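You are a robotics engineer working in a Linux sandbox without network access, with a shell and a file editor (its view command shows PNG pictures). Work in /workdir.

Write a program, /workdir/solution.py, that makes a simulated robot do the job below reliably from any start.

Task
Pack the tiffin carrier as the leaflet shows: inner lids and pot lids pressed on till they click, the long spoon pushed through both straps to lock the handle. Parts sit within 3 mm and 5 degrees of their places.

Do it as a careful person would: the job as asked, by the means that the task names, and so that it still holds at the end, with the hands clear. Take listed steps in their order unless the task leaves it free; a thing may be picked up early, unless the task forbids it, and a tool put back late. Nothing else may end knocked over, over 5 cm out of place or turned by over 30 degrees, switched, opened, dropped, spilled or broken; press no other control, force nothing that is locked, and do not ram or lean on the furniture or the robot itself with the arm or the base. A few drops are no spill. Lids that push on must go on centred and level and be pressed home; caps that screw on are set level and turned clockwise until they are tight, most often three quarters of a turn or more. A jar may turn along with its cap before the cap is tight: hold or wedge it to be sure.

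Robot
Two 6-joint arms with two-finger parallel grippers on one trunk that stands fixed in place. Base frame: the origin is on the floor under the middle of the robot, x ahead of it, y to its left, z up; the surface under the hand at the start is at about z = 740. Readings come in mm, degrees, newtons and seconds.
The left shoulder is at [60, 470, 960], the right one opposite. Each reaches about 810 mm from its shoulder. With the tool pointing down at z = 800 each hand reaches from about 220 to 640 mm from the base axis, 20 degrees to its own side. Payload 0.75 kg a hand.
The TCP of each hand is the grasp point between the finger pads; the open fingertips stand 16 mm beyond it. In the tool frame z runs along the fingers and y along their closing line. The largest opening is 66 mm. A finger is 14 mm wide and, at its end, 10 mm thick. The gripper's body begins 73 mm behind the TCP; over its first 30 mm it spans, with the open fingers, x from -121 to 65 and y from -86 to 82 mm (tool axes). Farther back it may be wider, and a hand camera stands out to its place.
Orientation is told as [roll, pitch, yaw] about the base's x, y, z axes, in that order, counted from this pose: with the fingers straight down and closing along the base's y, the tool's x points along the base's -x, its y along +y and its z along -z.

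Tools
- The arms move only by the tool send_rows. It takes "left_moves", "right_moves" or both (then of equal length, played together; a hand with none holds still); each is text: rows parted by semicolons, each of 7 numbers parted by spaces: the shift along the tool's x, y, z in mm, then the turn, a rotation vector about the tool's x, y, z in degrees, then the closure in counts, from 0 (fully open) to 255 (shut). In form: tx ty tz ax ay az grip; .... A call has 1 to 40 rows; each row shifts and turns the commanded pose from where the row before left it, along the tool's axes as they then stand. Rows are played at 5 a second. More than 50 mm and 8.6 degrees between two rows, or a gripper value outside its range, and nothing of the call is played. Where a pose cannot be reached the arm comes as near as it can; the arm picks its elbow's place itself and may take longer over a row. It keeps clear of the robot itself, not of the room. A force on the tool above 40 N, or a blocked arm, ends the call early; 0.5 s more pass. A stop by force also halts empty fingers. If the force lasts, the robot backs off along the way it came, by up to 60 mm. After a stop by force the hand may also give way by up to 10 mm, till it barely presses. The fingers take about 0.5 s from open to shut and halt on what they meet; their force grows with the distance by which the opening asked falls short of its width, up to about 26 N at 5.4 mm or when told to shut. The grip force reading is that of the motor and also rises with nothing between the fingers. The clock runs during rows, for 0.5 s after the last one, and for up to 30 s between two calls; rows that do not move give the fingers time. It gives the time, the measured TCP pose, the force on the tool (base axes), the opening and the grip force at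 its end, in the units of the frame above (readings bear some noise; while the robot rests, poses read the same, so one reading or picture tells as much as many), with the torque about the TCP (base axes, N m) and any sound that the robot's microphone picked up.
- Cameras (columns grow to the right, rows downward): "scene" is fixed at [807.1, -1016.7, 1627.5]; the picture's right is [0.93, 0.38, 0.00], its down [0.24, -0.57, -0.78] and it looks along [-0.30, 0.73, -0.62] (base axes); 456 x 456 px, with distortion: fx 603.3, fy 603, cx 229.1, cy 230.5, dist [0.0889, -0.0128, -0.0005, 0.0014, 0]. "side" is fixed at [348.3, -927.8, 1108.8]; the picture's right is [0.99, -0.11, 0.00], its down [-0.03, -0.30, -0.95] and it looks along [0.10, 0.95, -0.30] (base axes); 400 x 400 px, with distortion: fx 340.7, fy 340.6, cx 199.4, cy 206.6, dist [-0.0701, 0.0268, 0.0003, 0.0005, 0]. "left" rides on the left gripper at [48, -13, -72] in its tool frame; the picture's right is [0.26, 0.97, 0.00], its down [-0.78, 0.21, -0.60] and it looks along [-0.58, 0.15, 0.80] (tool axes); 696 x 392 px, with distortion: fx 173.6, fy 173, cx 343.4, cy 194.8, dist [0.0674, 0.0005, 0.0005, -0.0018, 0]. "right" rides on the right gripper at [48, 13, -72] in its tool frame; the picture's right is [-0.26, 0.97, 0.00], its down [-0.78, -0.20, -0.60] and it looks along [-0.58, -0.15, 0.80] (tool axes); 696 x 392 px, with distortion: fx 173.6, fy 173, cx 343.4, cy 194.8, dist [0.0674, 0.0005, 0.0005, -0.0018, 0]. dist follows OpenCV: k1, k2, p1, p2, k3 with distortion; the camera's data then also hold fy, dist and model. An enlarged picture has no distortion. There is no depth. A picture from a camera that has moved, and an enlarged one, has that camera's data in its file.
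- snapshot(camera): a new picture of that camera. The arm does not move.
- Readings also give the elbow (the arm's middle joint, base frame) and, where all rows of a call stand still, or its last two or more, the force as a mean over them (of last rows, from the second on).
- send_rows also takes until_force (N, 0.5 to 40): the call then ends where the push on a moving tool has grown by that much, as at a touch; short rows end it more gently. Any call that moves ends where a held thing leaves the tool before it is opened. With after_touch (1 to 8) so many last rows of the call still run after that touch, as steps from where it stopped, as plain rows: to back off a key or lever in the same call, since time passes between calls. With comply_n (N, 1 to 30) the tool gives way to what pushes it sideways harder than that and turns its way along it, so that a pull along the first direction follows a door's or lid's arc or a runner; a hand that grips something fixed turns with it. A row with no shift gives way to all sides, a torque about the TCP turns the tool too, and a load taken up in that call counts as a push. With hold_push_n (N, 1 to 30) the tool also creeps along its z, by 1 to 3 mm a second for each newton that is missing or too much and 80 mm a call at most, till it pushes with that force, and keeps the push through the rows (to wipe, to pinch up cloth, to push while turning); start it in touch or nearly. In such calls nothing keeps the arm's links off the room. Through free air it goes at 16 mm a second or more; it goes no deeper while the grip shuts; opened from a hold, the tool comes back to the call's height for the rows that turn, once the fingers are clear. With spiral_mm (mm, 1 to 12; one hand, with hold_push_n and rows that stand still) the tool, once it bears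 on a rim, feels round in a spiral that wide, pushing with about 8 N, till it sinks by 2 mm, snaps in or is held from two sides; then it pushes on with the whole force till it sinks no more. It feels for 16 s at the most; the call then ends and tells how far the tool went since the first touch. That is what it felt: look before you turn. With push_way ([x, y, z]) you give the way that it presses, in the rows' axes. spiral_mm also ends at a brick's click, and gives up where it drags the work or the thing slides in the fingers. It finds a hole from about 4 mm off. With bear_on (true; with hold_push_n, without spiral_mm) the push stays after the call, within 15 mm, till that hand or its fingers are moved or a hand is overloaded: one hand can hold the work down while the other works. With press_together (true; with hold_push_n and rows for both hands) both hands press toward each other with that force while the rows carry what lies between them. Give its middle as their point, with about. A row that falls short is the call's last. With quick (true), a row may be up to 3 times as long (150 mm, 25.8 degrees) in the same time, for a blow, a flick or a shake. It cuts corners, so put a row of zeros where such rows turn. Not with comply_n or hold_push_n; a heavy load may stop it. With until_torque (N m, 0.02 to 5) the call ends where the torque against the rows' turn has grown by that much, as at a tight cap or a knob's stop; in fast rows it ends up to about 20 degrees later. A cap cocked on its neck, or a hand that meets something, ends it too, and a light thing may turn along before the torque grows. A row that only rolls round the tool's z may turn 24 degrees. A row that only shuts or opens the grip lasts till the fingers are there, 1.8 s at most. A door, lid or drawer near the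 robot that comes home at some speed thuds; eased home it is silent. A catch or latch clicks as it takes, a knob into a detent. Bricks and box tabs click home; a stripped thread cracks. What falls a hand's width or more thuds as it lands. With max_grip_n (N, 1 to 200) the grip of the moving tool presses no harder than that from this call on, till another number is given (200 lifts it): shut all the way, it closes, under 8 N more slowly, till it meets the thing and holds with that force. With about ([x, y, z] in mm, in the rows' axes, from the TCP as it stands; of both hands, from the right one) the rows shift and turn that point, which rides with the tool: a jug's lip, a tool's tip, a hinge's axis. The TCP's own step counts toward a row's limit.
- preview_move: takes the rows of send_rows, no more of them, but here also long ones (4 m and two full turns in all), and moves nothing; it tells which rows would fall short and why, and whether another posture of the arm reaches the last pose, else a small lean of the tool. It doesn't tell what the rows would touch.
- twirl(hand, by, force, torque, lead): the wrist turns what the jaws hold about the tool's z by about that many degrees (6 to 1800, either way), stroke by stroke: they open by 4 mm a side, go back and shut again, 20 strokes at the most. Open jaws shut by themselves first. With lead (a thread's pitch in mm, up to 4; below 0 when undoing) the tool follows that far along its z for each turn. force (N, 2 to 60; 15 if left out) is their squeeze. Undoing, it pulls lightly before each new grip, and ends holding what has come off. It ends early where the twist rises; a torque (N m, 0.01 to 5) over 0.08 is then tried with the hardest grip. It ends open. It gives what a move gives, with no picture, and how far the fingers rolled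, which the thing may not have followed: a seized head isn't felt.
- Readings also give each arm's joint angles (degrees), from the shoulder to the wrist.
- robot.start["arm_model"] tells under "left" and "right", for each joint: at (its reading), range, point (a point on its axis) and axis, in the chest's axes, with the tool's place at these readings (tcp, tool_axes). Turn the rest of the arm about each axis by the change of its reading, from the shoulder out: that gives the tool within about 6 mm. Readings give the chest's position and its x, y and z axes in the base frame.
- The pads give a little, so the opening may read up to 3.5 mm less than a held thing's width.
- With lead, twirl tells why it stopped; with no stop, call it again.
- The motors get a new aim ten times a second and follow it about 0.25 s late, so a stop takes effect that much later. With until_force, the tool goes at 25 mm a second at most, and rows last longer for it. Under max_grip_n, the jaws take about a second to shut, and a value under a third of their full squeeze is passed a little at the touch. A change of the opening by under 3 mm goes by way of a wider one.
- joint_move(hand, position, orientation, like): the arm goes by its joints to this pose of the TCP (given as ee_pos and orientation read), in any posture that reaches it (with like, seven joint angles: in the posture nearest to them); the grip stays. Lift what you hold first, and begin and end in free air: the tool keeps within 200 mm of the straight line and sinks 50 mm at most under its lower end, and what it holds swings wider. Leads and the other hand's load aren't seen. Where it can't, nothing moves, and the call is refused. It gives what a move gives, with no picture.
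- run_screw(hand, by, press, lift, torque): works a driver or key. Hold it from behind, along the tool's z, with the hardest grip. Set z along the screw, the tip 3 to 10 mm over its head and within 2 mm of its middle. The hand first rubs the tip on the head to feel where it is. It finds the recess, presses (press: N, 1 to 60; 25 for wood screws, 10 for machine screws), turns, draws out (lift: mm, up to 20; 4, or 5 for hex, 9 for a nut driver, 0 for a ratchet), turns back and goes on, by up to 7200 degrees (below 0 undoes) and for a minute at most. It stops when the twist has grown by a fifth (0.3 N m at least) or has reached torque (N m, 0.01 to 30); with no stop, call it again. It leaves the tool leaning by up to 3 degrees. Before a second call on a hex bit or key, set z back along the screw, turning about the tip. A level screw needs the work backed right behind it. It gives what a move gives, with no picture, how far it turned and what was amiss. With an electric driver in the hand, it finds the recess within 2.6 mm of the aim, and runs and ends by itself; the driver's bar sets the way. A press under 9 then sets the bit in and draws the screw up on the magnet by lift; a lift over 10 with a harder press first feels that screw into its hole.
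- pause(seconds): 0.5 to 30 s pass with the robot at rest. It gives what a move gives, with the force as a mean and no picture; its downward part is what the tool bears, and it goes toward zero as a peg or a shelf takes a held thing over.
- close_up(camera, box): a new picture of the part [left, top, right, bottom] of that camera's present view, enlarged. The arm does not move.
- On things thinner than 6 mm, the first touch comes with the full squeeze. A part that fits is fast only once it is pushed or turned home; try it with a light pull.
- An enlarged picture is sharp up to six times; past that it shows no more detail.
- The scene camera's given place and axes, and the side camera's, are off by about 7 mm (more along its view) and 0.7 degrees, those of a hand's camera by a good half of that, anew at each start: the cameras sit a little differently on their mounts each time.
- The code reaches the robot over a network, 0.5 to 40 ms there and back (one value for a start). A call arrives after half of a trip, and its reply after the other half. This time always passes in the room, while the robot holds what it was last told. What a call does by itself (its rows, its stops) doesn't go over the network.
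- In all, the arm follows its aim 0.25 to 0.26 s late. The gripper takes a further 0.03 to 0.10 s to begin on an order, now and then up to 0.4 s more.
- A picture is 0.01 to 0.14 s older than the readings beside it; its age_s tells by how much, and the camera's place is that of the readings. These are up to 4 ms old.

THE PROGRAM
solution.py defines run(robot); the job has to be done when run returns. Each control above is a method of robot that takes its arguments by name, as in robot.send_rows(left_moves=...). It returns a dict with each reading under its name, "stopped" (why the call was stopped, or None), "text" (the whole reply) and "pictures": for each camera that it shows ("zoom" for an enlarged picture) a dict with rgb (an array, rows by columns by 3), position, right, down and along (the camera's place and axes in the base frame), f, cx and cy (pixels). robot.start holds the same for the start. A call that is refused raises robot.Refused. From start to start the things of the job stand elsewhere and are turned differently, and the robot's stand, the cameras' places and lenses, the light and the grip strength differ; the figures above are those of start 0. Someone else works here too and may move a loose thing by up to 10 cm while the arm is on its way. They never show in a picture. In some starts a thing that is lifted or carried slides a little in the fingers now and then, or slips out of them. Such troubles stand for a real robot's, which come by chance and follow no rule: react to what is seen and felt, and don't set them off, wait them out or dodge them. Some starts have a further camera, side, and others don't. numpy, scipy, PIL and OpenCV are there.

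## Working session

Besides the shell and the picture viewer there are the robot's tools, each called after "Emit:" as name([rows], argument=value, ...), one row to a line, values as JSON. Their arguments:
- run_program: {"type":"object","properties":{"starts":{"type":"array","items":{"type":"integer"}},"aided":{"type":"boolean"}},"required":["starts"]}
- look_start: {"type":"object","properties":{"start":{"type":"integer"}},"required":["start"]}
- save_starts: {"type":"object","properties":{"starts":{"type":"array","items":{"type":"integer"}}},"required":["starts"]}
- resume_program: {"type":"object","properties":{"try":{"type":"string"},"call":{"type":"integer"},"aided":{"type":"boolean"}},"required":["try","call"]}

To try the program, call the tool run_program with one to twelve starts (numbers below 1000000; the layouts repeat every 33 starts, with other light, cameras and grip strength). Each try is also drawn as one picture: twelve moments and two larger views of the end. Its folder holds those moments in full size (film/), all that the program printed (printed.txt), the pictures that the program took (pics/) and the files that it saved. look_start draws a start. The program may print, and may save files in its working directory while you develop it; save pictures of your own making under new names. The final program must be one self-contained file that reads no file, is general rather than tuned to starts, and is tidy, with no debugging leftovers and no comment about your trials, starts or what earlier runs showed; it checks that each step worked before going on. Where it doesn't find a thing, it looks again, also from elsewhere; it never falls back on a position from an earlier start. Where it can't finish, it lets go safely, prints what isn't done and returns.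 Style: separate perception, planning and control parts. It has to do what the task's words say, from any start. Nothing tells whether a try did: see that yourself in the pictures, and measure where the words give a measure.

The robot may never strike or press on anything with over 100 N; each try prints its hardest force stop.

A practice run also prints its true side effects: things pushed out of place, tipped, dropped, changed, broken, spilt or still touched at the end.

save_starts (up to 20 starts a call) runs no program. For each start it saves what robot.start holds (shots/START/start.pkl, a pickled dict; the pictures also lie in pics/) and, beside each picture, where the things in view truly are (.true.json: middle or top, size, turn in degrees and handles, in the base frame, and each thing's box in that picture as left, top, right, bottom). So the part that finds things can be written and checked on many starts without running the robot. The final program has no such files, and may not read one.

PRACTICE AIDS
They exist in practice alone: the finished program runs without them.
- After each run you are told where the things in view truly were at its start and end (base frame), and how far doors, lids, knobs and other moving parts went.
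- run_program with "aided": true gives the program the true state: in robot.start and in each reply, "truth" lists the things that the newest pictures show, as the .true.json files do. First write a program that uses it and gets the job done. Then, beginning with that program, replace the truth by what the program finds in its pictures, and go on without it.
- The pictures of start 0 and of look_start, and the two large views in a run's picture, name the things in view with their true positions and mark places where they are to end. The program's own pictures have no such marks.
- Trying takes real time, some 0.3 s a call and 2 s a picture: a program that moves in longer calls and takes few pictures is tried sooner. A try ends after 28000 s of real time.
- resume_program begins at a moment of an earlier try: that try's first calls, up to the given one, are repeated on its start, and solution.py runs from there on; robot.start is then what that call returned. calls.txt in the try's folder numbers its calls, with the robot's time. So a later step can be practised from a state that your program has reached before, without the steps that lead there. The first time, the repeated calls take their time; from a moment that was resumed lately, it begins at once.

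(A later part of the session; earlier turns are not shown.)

```bash
cd /workdir
for s in 2 7 9 11 12 19 22 23 27 28 30 31; do echo "--- $s $(tail -1 runs/026_start$s/log.txt)"; grep -E "MISHAP|BUG|SET BACK|inspect False|no way|again|put down|lag" runs/026_start$s/log.txt | cut -c1-200; done
```

```text
--- 2 [763 1005] end cpu 290
[52 116]      lag 25 (31.9 54.0 50.9 3.9 67.4 -10.3) (0.3 -2.3 0.0 0.1 -0.3 0.0)
[53 117]      lag 29 (32.0 52.5 48.1 3.8 71.4 -10.0) (0.1 -3.1 0.9 0.2 -1.0 -0.1)
[380 520]      lag 40 (42.7 56.4 15.4 14.1 93.7 -10.3) (0.2 -2.8 -1.8 0.7 3.0 0.5)
[385 529]      lag 50 (51.9 28.8 64.6 12.8 73.0 -5.2) (0.4 -4.9 -0.9 -0.1 2.5 1.0)
[386 530]      lag 50 (51.9 28.5 65.3 12.7 72.3 -4.9) (0.4 -4.5 -1.6 -0.0 3.2 0.6)
[409 565]      lag 51 (54.9 40.6 50.9 -25.7 80.9 74.6) (0.2 -5.3 0.3 -0.4 1.5 -0.7)
[414 571]      lag 52 (54.7 39.7 53.2 -25.8 78.7 75.8) (0.2 -5.6 0.5 0.2 1.3 -0.7)
[415 572]      lag 52 (54.7 39.3 54.3 -25.7 77.6 76.6) (0.2 -5.4 -0.0 0.2 1.7 -1.2)
[421 578]      lag 58 (54.7 39.3 53.7 -25.8 78.0 76.3) (0.3 -5.2 -1.5 0.3 2.5 -1.6)
[438 590]    inspect False stack 0,-2 0,-2 0,-1 0,-1 | (-1.7 -2.3 0.7) 0.1 TRUE(-0.7 -1.9 0.0) tilt 0 frame (460.0 -27.0) -90.0 W2 W1 269/84 133/99 =135/99
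[438 590] == pick cashew pot's lid right rating 9 tilt 30 heading -19>-21 again
[447 606]    inspect False stack 0,-2 0,-2 0,-1 0,-1 | (-1.7 -2.1 1.0) 0.2 TRUE(-0.7 -1.5 0.0) tilt 0 frame (460.0 -27.0) -90.0 266/74 W3 W4 262/90 132/86 =133/98
[506 686]      lag 61 (44.8 34.5 62.4 16.9 54.8 -32.1) (0.3 -5.1 -1.5 -0.1 2.7 0.9)
[537 727]      lag 63 (28.8 67.3 42.9 53.6 40.8 -75.5) (0.2 -7.8 4.7 1.1 0.6 -0.8)
[538 728]      lag 70 (28.8 63.9 43.6 51.7 42.9 -73.1) (0.2 -7.5 3.1 0.8 0.4 -0.2)
[716 918]    MISHAP the spoon does not show on the carrier W2 W6 586/79 FAIL370/56 =FAIL370/56
[753 982] == pick spoon right rating 32 tilt 16 heading 89>90 again
--- 7 [960 1675] end cpu 836
[124 295]      lag 21 (34.7 57.1 44.6 3.9 72.2 -33.8) (0.1 -2.4 1.0 -0.2 -1.2 -0.1)
[125 297]      lag 27 (34.7 55.0 43.6 3.8 74.8 -33.7) (-0.1 -2.6 0.3 -0.3 -0.8 -0.3)
[394 712]    put down at (381.6 -118.5 750.0)
[457 839]    MISHAP the spice pot is not in the fingers 
[582 1110]    put down at (410.3 148.5 750.0)
[655 1256]    put down at (381.6 -118.5 750.0)
[705 1331]    inspect False stack -1,-1 -1,-1 0,-1 -1,-1 | (-2.1 0.1 0.6) 0.2 TRUE(-1.7 0.3 0.0) tilt 0 frame (464.0 19.0) -90.0 W3 W3 249/86 110/98 =112/100
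[705 1331] == pick cashew pot's lid left rating 21 tilt 30 heading -70>-71 again
[809 1501]    inspect False stack -1,-2 -1,-1 0,-1 -1,-2 | (-0.7 -3.3 -0.7) 1.6 TRUE(-1.0 -3.0 0.0) tilt 0 frame (464.0 19.0) -90.0 W4 W8 106/78 283/69 =254/83
[809 1501] == pick carrier lid left rating 30 tilt 30 heading -19>-19 again
[818 1520]    inspect False stack -1,-2 -1,-1 -0,-1 -1,-2 | (-2.9 -2.3 -1.9) 0.5 TRUE(-1.2 -2.9 0.0) tilt 0 frame (464.0 19.0) -90.0 273/67 W4 W3 335/77 115/80 =101/96
--- 9 [770 1100] end cpu 399
[52 117]      lag 29 (42.4 51.4 65.5 -18.3 25.9 25.8) (-0.1 -2.5 0.2 0.0 -0.5 -0.3)
[92 171]      lag 31 (-26.7 48.5 62.3 -5.8 65.3 36.7) (-0.1 -2.6 -0.6 -0.9 0.0 0.4)
[250 364]      lag 40 (-59.0 61.8 39.7 5.1 50.8 -10.2) (-0.4 -2.4 -1.5 -1.2 0.8 0.1)
[297 427]    put down at (381.0 -68.6 750.0)
[361 547]    put down at (381.0 -68.6 750.0)
[430 662]    put down at (381.0 -68.6 750.0)
[504 789]    put down at (371.2 -98.2 750.0)
[611 932]    put down at (429.4 -98.9 750.0)
[634 967]      lag 40 (-59.8 51.5 57.9 20.2 38.8 25.6) (-0.2 -2.8 -0.9 -1.6 -0.3 0.4)
[738 1057]    inspect False stack 2,1 2,1 1,-0 1,1 | (-1.2 3.0 0.6) 10.9 TRUE(-1.0 0.9 -3.0) tilt 11 frame (465.0 70.0) -90.0 W4 WFAIL10 706/63 288/73 =288/72
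[738 1057] == pick spoon right rating 29 tilt 30 heading 89>90 again
[746 1067]    inspect False stack 2,1 2,1 1,-0 1,1 | (-2.5 1.5 -0.6) 11.7 TRUE(-1.0 0.9 -3.0) tilt 11 frame (465.0 70.0) -90.0 456/68 WFAIL3 WFAIL5 646/73 150/76 =150/76
[760 1079]    inspect False stack 2,1 2,1 1,0 1,1 | (-0.9 -2.7 -1.9) 6.5 TRUE(2.0 -0.9 -3.0) tilt 11 frame (465.0 70.0) -90.0 W3 WFAIL4 670/72 296/66 =270/68
[760 1079] == pick spoon right rating 27 tilt 40 heading 92>90 again
--- 11 [1225 1936] end cpu 548
[52 118]      lag 27 (46.4 50.9 66.5 -35.5 28.3 45.7) (-0.0 -2.2 0.0 0.0 -0.4 -0.4)
[53 119]      lag 31 (46.4 47.4 67.2 -32.5 30.7 42.3) (0.1 -2.3 -0.2 -0.8 -0.6 -0.2)
[250 363]      lag 38 (-64.6 53.7 56.3 4.9 41.8 -6.4) (-0.1 -2.6 -0.8 -1.4 -0.4 0.9)
[292 436]    put down at (347.0 -68.0 750.0)
[356 560]    put down at (347.0 -68.0 750.0)
[420 678]    put down at (366.6 -38.4 750.0)
[487 793]    put down at (347.0 -68.0 750.0)
[750 1075]    MISHAP the carrier is not where it was WFAIL11 WFAIL6 FAIL575/19
[751 1080]    put down at (310.4 77.9 769.4)
[873 1230]    MISHAP the spoon does not show on the carrier W2 W5 667/71 FAIL395/60 =FAIL395/60
[910 1296]    MISHAP no hand can bring the spoon to its place 3147/64
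[946 1361] == pick spoon right rating 20 tilt 43 heading 84>91 again
[954 1375]    inspect False stack -1,0 -0,-1 1,-0 -1,0 | (-2.7 3.2 -0.1) 11.8 TRUE(-3.0 0.8 -3.0) tilt 11 frame (422.0 167.0) -89.0 2995/66 487/66 W2 W5 662/64 314/61 =309/65
[960 1386]    MISHAP the spoon is not in the fingers 
[999 1452] == pick spoon right rating 20 tilt 40 heading 91>92 again
[1007 1467]    MISHAP the spoon does not show on the carrier 2886/66 484/69 W1 W3 671/67 FAIL235/47 =FAIL235/47
[1117 1700]    MISHAP the spoon was not found 3072/67 7094/66 5755/67
[1189 1867]    MISHAP no hand can bring the spoon to its place 3120/64 6927/66
[1225 1936]    MISHAP no hand can bring the spoon to its place 3051/65
--- 12 [805 1126] end cpu 350
[52 118]      lag 26 (28.7 50.1 59.1 9.1 66.1 -45.2) (0.1 -2.7 0.4 0.3 -0.7 -0.3)
[77 147]      lag 27 (48.9 46.3 64.2 8.8 63.3 -40.9) (0.0 -2.7 0.2 0.6 -0.4 -0.4)
[107 186]      lag 29 (-30.6 53.3 61.7 -31.4 34.7 49.2) (-0.1 -2.5 -0.0 0.7 -0.4 -0.2)
[108 188]      lag 35 (-30.6 50.2 61.5 -29.4 37.2 46.5) (-0.2 -2.7 -0.3 0.8 -0.5 -0.0)
[497 711]    inspect False stack -1,-1 -1,-0 -1,-0 -1,-0 | (1.6 -0.8 0.8) 0.2 TRUE(1.7 -0.4 0.0) tilt 0 frame (465.0 -29.0) -90.0 W3 W2 206/97 105/95 =102/94
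[497 711] == pick spice pot's lid right rating 23 tilt 30 heading 68>69 again
[506 726]    inspect False stack -1,-1 -1,-0 -1,-0 -1,-0 | (1.6 -0.8 1.0) 0.3 TRUE(1.7 -0.1 0.0) tilt 0 frame (465.0 -29.0) -90.0 314/77 W2 W2 210/91 97/93 =97/93
[533 757]    inspect False stack -1,-1 -1,-0 -1,-0 -1,-0 | (1.5 -1.8 0.9) 0.2 TRUE(1.7 -1.3 0.0) tilt 0 frame (465.0 -29.0) -90.0 W3 W2 209/93 105/94 =103/93
[533 757] == pick spice pot's lid right rating 23 tilt 22 heading 58>59 again
[542 774]    inspect False stack -1,-1 -1,-0 -1,-0 -1,-0 | (1.6 -1.9 0.7) 0.3 TRUE(1.7 -1.4 0.0) tilt 0 frame (465.0 -29.0) -90.0 356/76 W3 W2 229/92 108/95 =106/93
[657 947]    MISHAP the handle does not show on the carrier W1 W1 100/99 FAIL672/55 =FAIL672/55
[695 1015] == pick handle right rating 30 tilt 35 heading 100>98 again
[782 1094]    inspect False stack -1,-1 -1,-0 -1,-0 0,-1 | (-3.1 3.3 -0.1) 3.4 TRUE(-3.0 1.4 -3.0) tilt 2 frame (465.0 -29.0) -90.0 W4 W12 656/67 320/67 =318/72
[782 1094] == pick spoon right rating 32 tilt 16 heading 88>89 again
[790 1105]    inspect False stack -1,-1 -1,-0 -1,-0 0,-1 | (-2.5 1.0 -1.9) 3.5 TRUE(-3.0 1.4 -3.0) tilt 2 frame (465.0 -29.0) -90.0 456/73 W4 W6 719/72 232/80 =228/79
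--- 19 [1117 1613] end cpu 604
[52 115]      lag 28 (40.2 49.3 69.4 -2.5 23.7 -0.3) (-0.1 -2.2 -0.1 0.2 -0.6 -0.5)
[53 116]      lag 32 (40.2 45.9 69.6 -1.1 26.2 -0.9) (-0.0 -2.3 -0.5 -0.6 -0.5 -0.2)
[167 260]    MISHAP something has been moved 
[343 539]    put down at (422.4 -126.0 750.0)
[405 626]    inspect False stack -1,-1 -0,-1 -2,0 -2,-1 | (-2.1 -2.4 0.8) 0.8 TRUE(-1.7 -3.2 0.5) tilt 0 frame (465.0 70.0) -90.0 W4 W5 156/89 274/98 =274/97
[405 626] == pick cashew pot left rating 26 tilt 15 heading -59>-55 again
[414 648]    inspect False stack -1,-1 -0,-1 -2,0 -2,-1 | (-1.5 -2.6 1.0) 0.8 TRUE(-1.7 -3.1 0.5) tilt 0 frame (465.0 70.0) -90.0 203/92 W5 W4 56/89 194/96 =195/97
[458 728]    put down at (431.9 -66.7 750.0)
[505 799]    inspect False stack -1,-1 -0,-1 -2,0 -1,-1 | (-2.0 -3.0 0.8) 0.6 TRUE(-1.4 -3.5 0.5) tilt 0 frame (465.0 70.0) -90.0 W3 W4 307/66 344/95 =342/98
[505 799] == pick spice pot left rating 20 tilt 8 heading -40>-44 again
[514 817]    inspect False stack -1,-1 0,-1 -2,-0 -1,-1 | (-1.9 -3.1 0.8) 0.7 TRUE(-1.3 -4.1 0.5) tilt 0 frame (465.0 70.0) -90.0 267/79 W4 W3 287/74 257/96 =253/98
[568 897]    put down at (422.1 -37.0 750.0)
[640 982]    inspect False stack -1,-1 0,0 -1,-0 -1,-1 | (-3.4 -0.7 0.5) 0.4 TRUE(-2.7 -0.8 0.0) tilt 0 frame (465.0 70.0) -90.0 W4 W2 216/83 140/99 =146/98
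[640 982] == pick cashew pot's lid left rating 26 tilt 22 heading -60>-61 again
[649 996]    inspect False stack -1,-1 0,0 -1,0 -1,-1 | (-3.4 -0.8 0.5) 0.3 TRUE(-2.7 -1.2 0.0) tilt 0 frame (465.0 70.0) -90.0 344/81 W5 W3 250/89 100/100 =103/100
[671 1016]    inspect False stack -1,-1 0,0 -1,0 -1,-1 | (-0.7 -5.6 0.4) 0.3 TRUE(0.2 -6.3 0.0) tilt 0 frame (465.0 70.0) -90.0 W3 W3 231/89 120/95 =111/98
[671 1016] == pick cashew pot's lid left rating 22 tilt 22 heading -59>-40 again
[680 1028]    inspect False stack -1,-1 0,0 -1,-0 -1,-1 | (-0.5 -5.8 0.6) 0.3 TRUE(0.3 -6.0 0.0) tilt 0 frame (465.0 70.0) -90.0 346/77 W5 W3 266/84 101/98 =105/99
[702 1048]    inspect False stack -1,-1 0,0 -1,0 -1,-1 | (1.8 -4.9 0.4) 0.2 TRUE(2.2 -5.3 0.0) tilt 0 frame (465.0 70.0) -90.0 W3 W3 238/91 103/99 =102/100
[702 1048] == pick cashew pot's lid left rating 22 tilt 30 heading -78>-70 again
[711 1062]    inspect False stack -1,-1 0,0 -1,0 -1,-1 | (1.7 -5.0 0.6) 0.1 TRUE(2.3 -5.2 0.0) tilt 0 frame (465.0 70.0) -90.0 220/83 W3 W4 227/80 97/98 =99/98
[755 1132]    put down at (422.1 -37.0 750.0)
[813 1206]    inspect False stack -1,-1 0,0 -1,0 -2,-1 | (-5.0 -5.3 0.5) 0.2 TRUE(-4.3 -4.8 0.0) tilt 0 frame (465.0 70.0) -90.0 W5 W4 126/86 133/81 =135/81
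[813 1206] == pick spice pot's lid left rating 15 tilt 22 heading 41>41 again
[822 1225]    inspect False stack -1,-1 0,0 -1,0 -2,-1 | (-5.8 -4.8 0.4) 0.3 TRUE(-4.4 -4.6 0.0) tilt 0 frame (465.0 70.0) -90.0 225/80 W5 W5 168/95 118/84 =122/88
[933 1352]    MISHAP the handle does not show on the carrier W4 W2 96/94 FAIL728/50 =FAIL728/50
[1007 1504] == pick handle left rating 31 tilt 32 heading -94>-94 again
--- 22 [823 1188] end cpu 386
[52 116]      lag 27 (44.9 44.9 77.8 -26.0 23.4 43.8) (-0.2 -2.3 -0.0 -0.2 -0.5 -0.9)
[53 118]      lag 29 (44.6 41.2 77.6 -21.6 25.7 38.6) (-0.1 -2.4 -0.1 -1.0 -0.5 -0.2)
[307 446]    put down at (355.5 -59.5 750.0)
[369 535]    inspect False stack 1,2 -0,1 1,1 1,1 | (-2.0 -1.3 0.9) 0.7 TRUE(-0.4 -0.6 0.5) tilt 0 frame (421.0 77.0) 81.0 W2 W3 291/83 237/94 =237/94
[369 535] == pick cashew pot left rating 30 tilt 15 heading -62>-62 again
[395 612]    put down at (326.5 -69.4 750.0)
[457 707]    inspect False stack 1,2 -0,1 1,1 1,1 | (-0.9 1.6 1.3) 1.0 TRUE(-0.9 2.3 0.5) tilt 0 frame (421.0 77.0) 81.0 W1 WFAIL4 377/80 258/88 =242/99
[457 707] == pick spice pot left rating 18 tilt 0 heading -68>-58 again
[483 771]    put down at (355.5 -59.5 750.0)
[540 847]    inspect False stack 1,2 -0,1 1,1 1,1 | (-3.4 1.1 0.5) 0.3 TRUE(-1.7 1.8 0.0) tilt 0 frame (421.0 77.0) 81.0 W2 W3 271/81 116/91 =96/91
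[540 847] == pick cashew pot's lid left rating 27 tilt 15 heading -68>-69 again
[549 863]    inspect False stack 1,2 -0,1 1,1 1,1 | (-3.5 0.8 0.6) 0.1 TRUE(-1.7 1.6 0.0) tilt 0 frame (421.0 77.0) 81.0 381/72 W2 W2 283/75 101/91 =99/91
[576 888]    inspect False stack 1,2 1,1 1,1 2,1 | (-0.2 -2.0 0.5) 0.1 TRUE(1.7 -1.1 0.0) tilt 0 frame (421.0 77.0) 81.0 W2 W1 273/75 129/93 =127/91
[576 888] == pick cashew pot's lid left rating 26 tilt 30 heading -86>-78 again
[602 940]    put down at (326.5 -69.4 750.0)
--- 23 [936 1364] end cpu 571
[52 117]      lag 26 (30.9 46.7 65.5 -5.1 63.2 44.4) (-0.1 -2.6 0.2 -0.6 -0.4 0.2)
[92 153]    inspect False stack 0,-1 | (0.1 -1.9 0.2) 0.7 TRUE(0.0 -1.0 0.0) tilt 0 frame (425.0 -4.0) 178.0 W2 WFAIL2 24/100 327/87 =327/88
[92 153] == pick rice tier left rating 31 tilt 8 heading -2>-2 again
[117 199]      lag 26 (-22.4 51.0 51.0 5.0 73.1 -48.0) (0.1 -2.9 0.8 0.4 -1.0 -0.2)
[408 578]    inspect False stack -1,2 -1,1 0,0 -1,3 | (2.1 -5.0 1.2) 0.7 TRUE(1.7 -0.8 0.5) tilt 0 frame (425.0 -4.0) 178.0 W4 W5 177/96 363/82 =365/97
[408 578] == pick spice pot right rating 7 tilt 22 heading 15>10 again
[417 598]    inspect False stack -1,2 -1,1 0,0 -1,3 | (1.6 -3.4 0.8) 0.9 TRUE(1.7 -1.2 0.5) tilt 0 frame (425.0 -4.0) 178.0 114/94 W2 W2 132/87 281/90 =284/94
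[498 717]    inspect False stack -0,2 -0,1 0,0 -0,2 | (0.1 6.2 -0.0) 0.2 TRUE(0.2 4.1 0.0) tilt 0 frame (421.0 1.0) -176.0 W5 W12 350/81 129/97 =130/97
[498 717] == pick cashew pot's lid right rating 15 tilt 30 heading 119>118 again
[507 732]    inspect False stack -0,2 -0,1 0,0 -0,2 | (0.0 6.8 0.1) 0.2 TRUE(0.3 3.0 0.0) tilt 0 frame (421.0 1.0) -176.0 FAIL304/55 W6 W5 314/85 113/98 =113/98
[583 814]    inspect False stack -0,1 0,0 0,0 -0,1 | (1.1 4.8 0.2) 0.1 TRUE(1.7 -0.4 0.0) tilt 0 frame (420.0 1.0) -175.0 W8 W5 182/89 154/96 =137/98
[583 814] == pick spice pot's lid right rating 23 tilt 22 heading 51>29 again
[631 880]      lag 26 (-46.2 29.5 67.9 -20.1 56.9 34.1) (1.6 0.9 1.2 0.8 0.0 0.2)
[636 886]      lag 28 (-46.1 29.7 67.2 -19.7 58.0 33.5) (2.1 0.6 1.2 0.9 -0.2 -0.0)
[647 893]    inspect False stack -2,-1 -1,0 -1,-1 -2,-2 | (-0.9 -0.9 -1.5) 1.2 TRUE(-2.1 -1.8 0.0) tilt 0 frame (421.0 1.0) -175.0 W6 W8 166/72 360/60 =225/91
[647 893] == pick carrier lid right rating 31 tilt 30 heading 75>72 again
[657 914]    MISHAP the carrier lid does not show on the carrier FAIL276/59 W11 W7 FAIL73/49 FAIL266/53 =FAIL266/53
[767 1159] == pick carrier lid left rating 30 tilt 40 heading -66>-67 again
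[775 1197]    inspect False stack -2,-1 -1,0 -1,-1 -2,-2 | (-2.0 -1.9 -1.3) 1.2 TRUE(-2.2 -1.8 0.0) tilt 0 frame (421.0 1.0) -175.0 FAIL3442/54 FAIL307/53 W10 W4 147/79 217/67 =225/93
[797 1217]    inspect False stack -2,-1 -1,0 -1,-1 -2,-2 | (-1.3 -2.6 1.0) 0.4 TRUE(-1.3 -2.9 0.0) tilt 0 frame (421.0 1.0) -175.0 W4 W5 64/95 446/83 =438/87
[797 1217] == pick carrier lid left rating 30 tilt 22 heading -63>-66 again
--- 27 [858 1257] end cpu 391
[52 116]      lag 25 (36.3 47.4 73.5 39.9 33.7 -64.2) (0.1 -2.3 0.1 0.0 -0.6 -0.3)
[255 373]      lag 27 (-61.8 52.3 57.8 2.7 40.0 -17.7) (-0.3 -2.3 0.1 -0.6 -0.7 0.2)
[297 446]    put down at (347.4 -61.3 750.0)
[376 593]    put down at (347.4 -61.3 750.0)
[433 684]    inspect False stack -1,-1 -0,-1 -0,-1 -1,0 | (-2.2 1.4 1.1) 0.6 TRUE(-2.3 1.7 0.5) tilt 0 frame (415.0 70.0) -90.0 W2 WFAIL9 320/90 260/93 =243/97
[433 684] == pick spice pot left rating 19 tilt 15 heading -39>-38 again
[459 748]    put down at (366.3 -31.4 750.0)
[516 826]    inspect False stack -1,-1 -0,-1 -0,-1 -1,0 | (-3.7 1.2 0.4) 0.1 TRUE(-3.7 0.7 0.0) tilt 0 frame (415.0 70.0) -90.0 W1 WFAIL6 219/85 113/100 =95/100
[516 826] == pick cashew pot's lid left rating 27 tilt 15 heading -59>-59 again
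[525 842]    inspect False stack -1,-1 -0,-1 -0,-1 -1,0 | (-3.9 0.7 0.5) 0.1 TRUE(-3.7 0.3 0.0) tilt 0 frame (415.0 70.0) -90.0 341/83 W2 WFAIL4 242/82 84/100 =82/100
[564 898]    put down at (347.4 -61.3 750.0)
[673 1038]      lag 31 (-72.8 58.5 49.6 -0.9 35.1 18.5) (-0.3 2.9 -0.5 0.8 -0.4 -0.9)
[674 1039]      lag 31 (-72.9 58.8 49.0 -0.4 35.5 18.0) (-0.2 2.6 0.1 0.3 -0.7 -0.5)
[700 1066]    MISHAP the handle does not show on the carrier W1 WFAIL5 69/92 FAIL514/52 =FAIL514/52
[738 1134] == pick handle left rating 32 tilt 21 heading -92>-92 again
[826 1214]    inspect False stack -1,-1 -0,-1 0,0 -1,0 | (-2.0 1.7 0.4) 10.0 TRUE(-1.0 0.6 -3.0) tilt 10 frame (415.0 70.0) -90.0 W1 WFAIL4 599/78 261/72 =264/68
[826 1214] == pick spoon right rating 31 tilt 30 heading 91>91 again
[834 1223]    inspect False stack -1,-1 -0,-1 0,0 -1,0 | (-3.0 1.4 0.7) 10.2 TRUE(-1.0 0.6 -3.0) tilt 10 frame (415.0 70.0) -90.0 480/82 W2 WFAIL14 642/79 258/71 =258/69
[848 1237]    inspect False stack -1,-1 -0,-1 0,0 -1,0 | (1.2 2.9 -0.7) 11.4 TRUE(1.0 0.6 -3.0) tilt 11 frame (415.0 70.0) -90.0 W2 WFAIL4 667/79 254/70 =259/72
[848 1237] == pick spoon right rating 31 tilt 22 heading 90>91 again
--- 28 [1111 1847] end cpu 659
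[52 115]      lag 29 (42.8 51.7 65.1 -20.9 25.6 28.5) (-0.1 -2.3 -0.0 -0.1 -0.3 -0.3)
[53 117]      lag 33 (42.8 48.3 65.0 -18.3 28.5 26.4) (-0.1 -2.4 -0.3 -0.7 -0.6 -0.3)
[252 367]    MISHAP the empty tier is not in the fingers 
[345 547]    put down at (378.1 -63.5 750.0)
[402 631]    inspect False stack 1,-1 -0,-2 -0,-1 -0,-1 | (-3.4 -1.2 0.7) 0.2 TRUE(-3.7 -2.1 0.5) tilt 0 frame (465.0 70.0) -90.0 W4 W3 189/90 248/97 =245/98
[402 631] == pick cashew pot left rating 26 tilt 15 heading -59>-55 again
[411 652]    inspect False stack 1,-1 0,-2 0,-1 0,-1 | (-2.5 -0.9 1.2) 1.2 TRUE(-3.7 -2.0 0.5) tilt 0 frame (465.0 70.0) -90.0 262/89 W3 W5 61/88 162/91 =147/97
[455 735]    put down at (378.1 -63.5 750.0)
[519 841]    put down at (378.1 -63.5 750.0)
[576 908]    inspect False stack 1,-1 1,-2 -0,-1 -0,-1 | (-1.8 -2.1 0.8) 0.1 TRUE(-2.7 -2.3 0.0) tilt 0 frame (465.0 70.0) -90.0 W2 W5 252/96 105/93 =97/98
[576 908] == pick cashew pot's lid left rating 26 tilt 30 heading -70>-69 again
[585 922]    inspect False stack 1,-1 1,-2 -0,-1 -0,-1 | (-1.8 -2.1 0.9) 0.5 TRUE(-2.7 -2.5 0.0) tilt 0 frame (465.0 70.0) -90.0 318/81 W1 W5 215/93 86/97 =84/100
[607 941]    inspect False stack 1,-1 1,-2 -0,-1 1,-1 | (-0.8 -2.2 0.8) 0.2 TRUE(-1.7 -2.3 0.0) tilt 0 frame (465.0 70.0) -90.0 W2 W6 201/97 86/98 =86/98
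[607 941] == pick cashew pot's lid left rating 25 tilt 22 heading -60>-59 again
[616 954]    inspect False stack 1,-1 1,-2 -0,-1 1,-1 | (-1.0 -2.4 1.0) 0.6 TRUE(-1.7 -2.4 0.0) tilt 0 frame (465.0 70.0) -90.0 383/81 W2 W3 244/96 87/98 =87/98
[665 1034]    put down at (378.1 -63.5 750.0)
[680 1065]    MISHAP the pot lid is not where it was 31/100 66/100 FAIL129/51
[732 1178]    put down at (378.1 -63.5 750.0)
[893 1387]    MISHAP stopped in row 16 (right hand): the held thing left the tool; the commanded pose is now the measured one  q (26.6 22.4 101.6 36.8 48.7 -87.3) first (47.9 39.7 81.6 34.9 45.6 -61.7
[931 1450]    MISHAP no hand can bring the spoon to its place 3503/60
[967 1519]    MISHAP no hand can bring the spoon to its place FAIL3487/58
[1003 1603]    MISHAP no hand can bring the spoon to its place FAIL3530/60
[1075 1772]    MISHAP no hand can bring the spoon to its place FAIL3540/59 7180/61
[1111 1847]    MISHAP no hand can bring the spoon to its place FAIL3537/59
--- 30 [760 1243] end cpu 346
[52 118]      lag 24 (31.8 51.1 57.4 0.6 66.8 -43.0) (0.1 -2.3 0.2 -0.1 -0.6 0.3)
[53 119]      lag 26 (31.8 48.4 56.0 0.2 69.7 -42.2) (-0.0 -2.5 0.1 -0.0 -0.5 -0.1)
[186 284]      lag 29 (-27.0 51.3 61.8 21.2 45.3 -38.5) (0.1 -2.2 -0.3 0.8 -0.3 0.5)
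[340 468]    inspect False stack 0,-1 0,-1 1,0 0,-1 | (-2.4 -0.8 1.1) 0.2 TRUE(-2.7 -0.3 0.5) tilt 0 frame (465.0 -29.0) -90.0 W2 W1 176/94 457/90 =459/95
[340 468] == pick cashew pot right rating 16 tilt 22 heading 8>3 again
[349 484]    inspect False stack 0,-1 0,-1 1,0 0,-1 | (-2.3 -0.8 0.9) 0.3 TRUE(-2.7 -0.7 0.5) tilt 0 frame (465.0 -29.0) -90.0 171/75 W2 W3 127/95 344/90 =330/93
[506 695]    MISHAP no hand can bring the carrier lid to its place 
[544 768]    MISHAP no hand can bring the carrier lid to its place 2717/70
[580 856]    MISHAP no hand can bring the carrier lid to its place 2749/69
[616 944]    MISHAP no hand can bring the carrier lid to its place 2756/69
[652 1022]    MISHAP no hand can bring the carrier lid to its place 2753/70
[688 1097]    MISHAP no hand can bring the carrier lid to its place 2741/69
[724 1170]    MISHAP no hand can bring the carrier lid to its place 2736/68
[760 1243]    MISHAP no hand can bring the carrier lid to its place 2755/69
--- 31 [714 1040] end cpu 288
[52 117]      lag 24 (33.9 46.3 66.2 1.4 69.4 -35.6) (0.1 -2.5 0.2 -0.6 -0.4 0.3)
[53 119]      lag 25 (33.9 43.2 65.5 1.2 72.1 -35.4) (-0.0 -2.4 -0.4 -0.6 -0.0 0.1)
[92 171]      lag 28 (-30.9 59.9 45.8 -13.7 41.5 10.0) (-0.2 -2.2 -0.2 0.7 -0.0 0.2)
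[93 173]      lag 32 (-30.9 57.3 44.4 -12.8 45.3 8.8) (-0.1 -2.5 0.1 0.4 -1.0 0.7)
[561 805]    MISHAP no hand can bring the spoon to its place 
[599 875]    MISHAP no hand can bring the spoon to its place 2711/71
```

```bash
cd /workdir; wc -l src/*; ls runs | tail -30
```

```text
   205 src/a_geometry.py
   309 src/b_things.py
   313 src/c_perception.py
   412 src/d_finding.py
   415 src/e_planning.py
   150 src/f_control.py
   518 src/g_job.py
  2322 total
021_start3
021_start4
022_start0
022_start18
022_start3
022_start4
023_start0
023_start10
023_start16
023_start18
023_start3
023_start4
024_start10
024_start3
025_start0
025_start10
025_start16
025_start4
026_start11
026_start12
026_start19
026_start2
026_start22
026_start23
026_start27
026_start28
026_start30
026_start31
026_start7
026_start9
```

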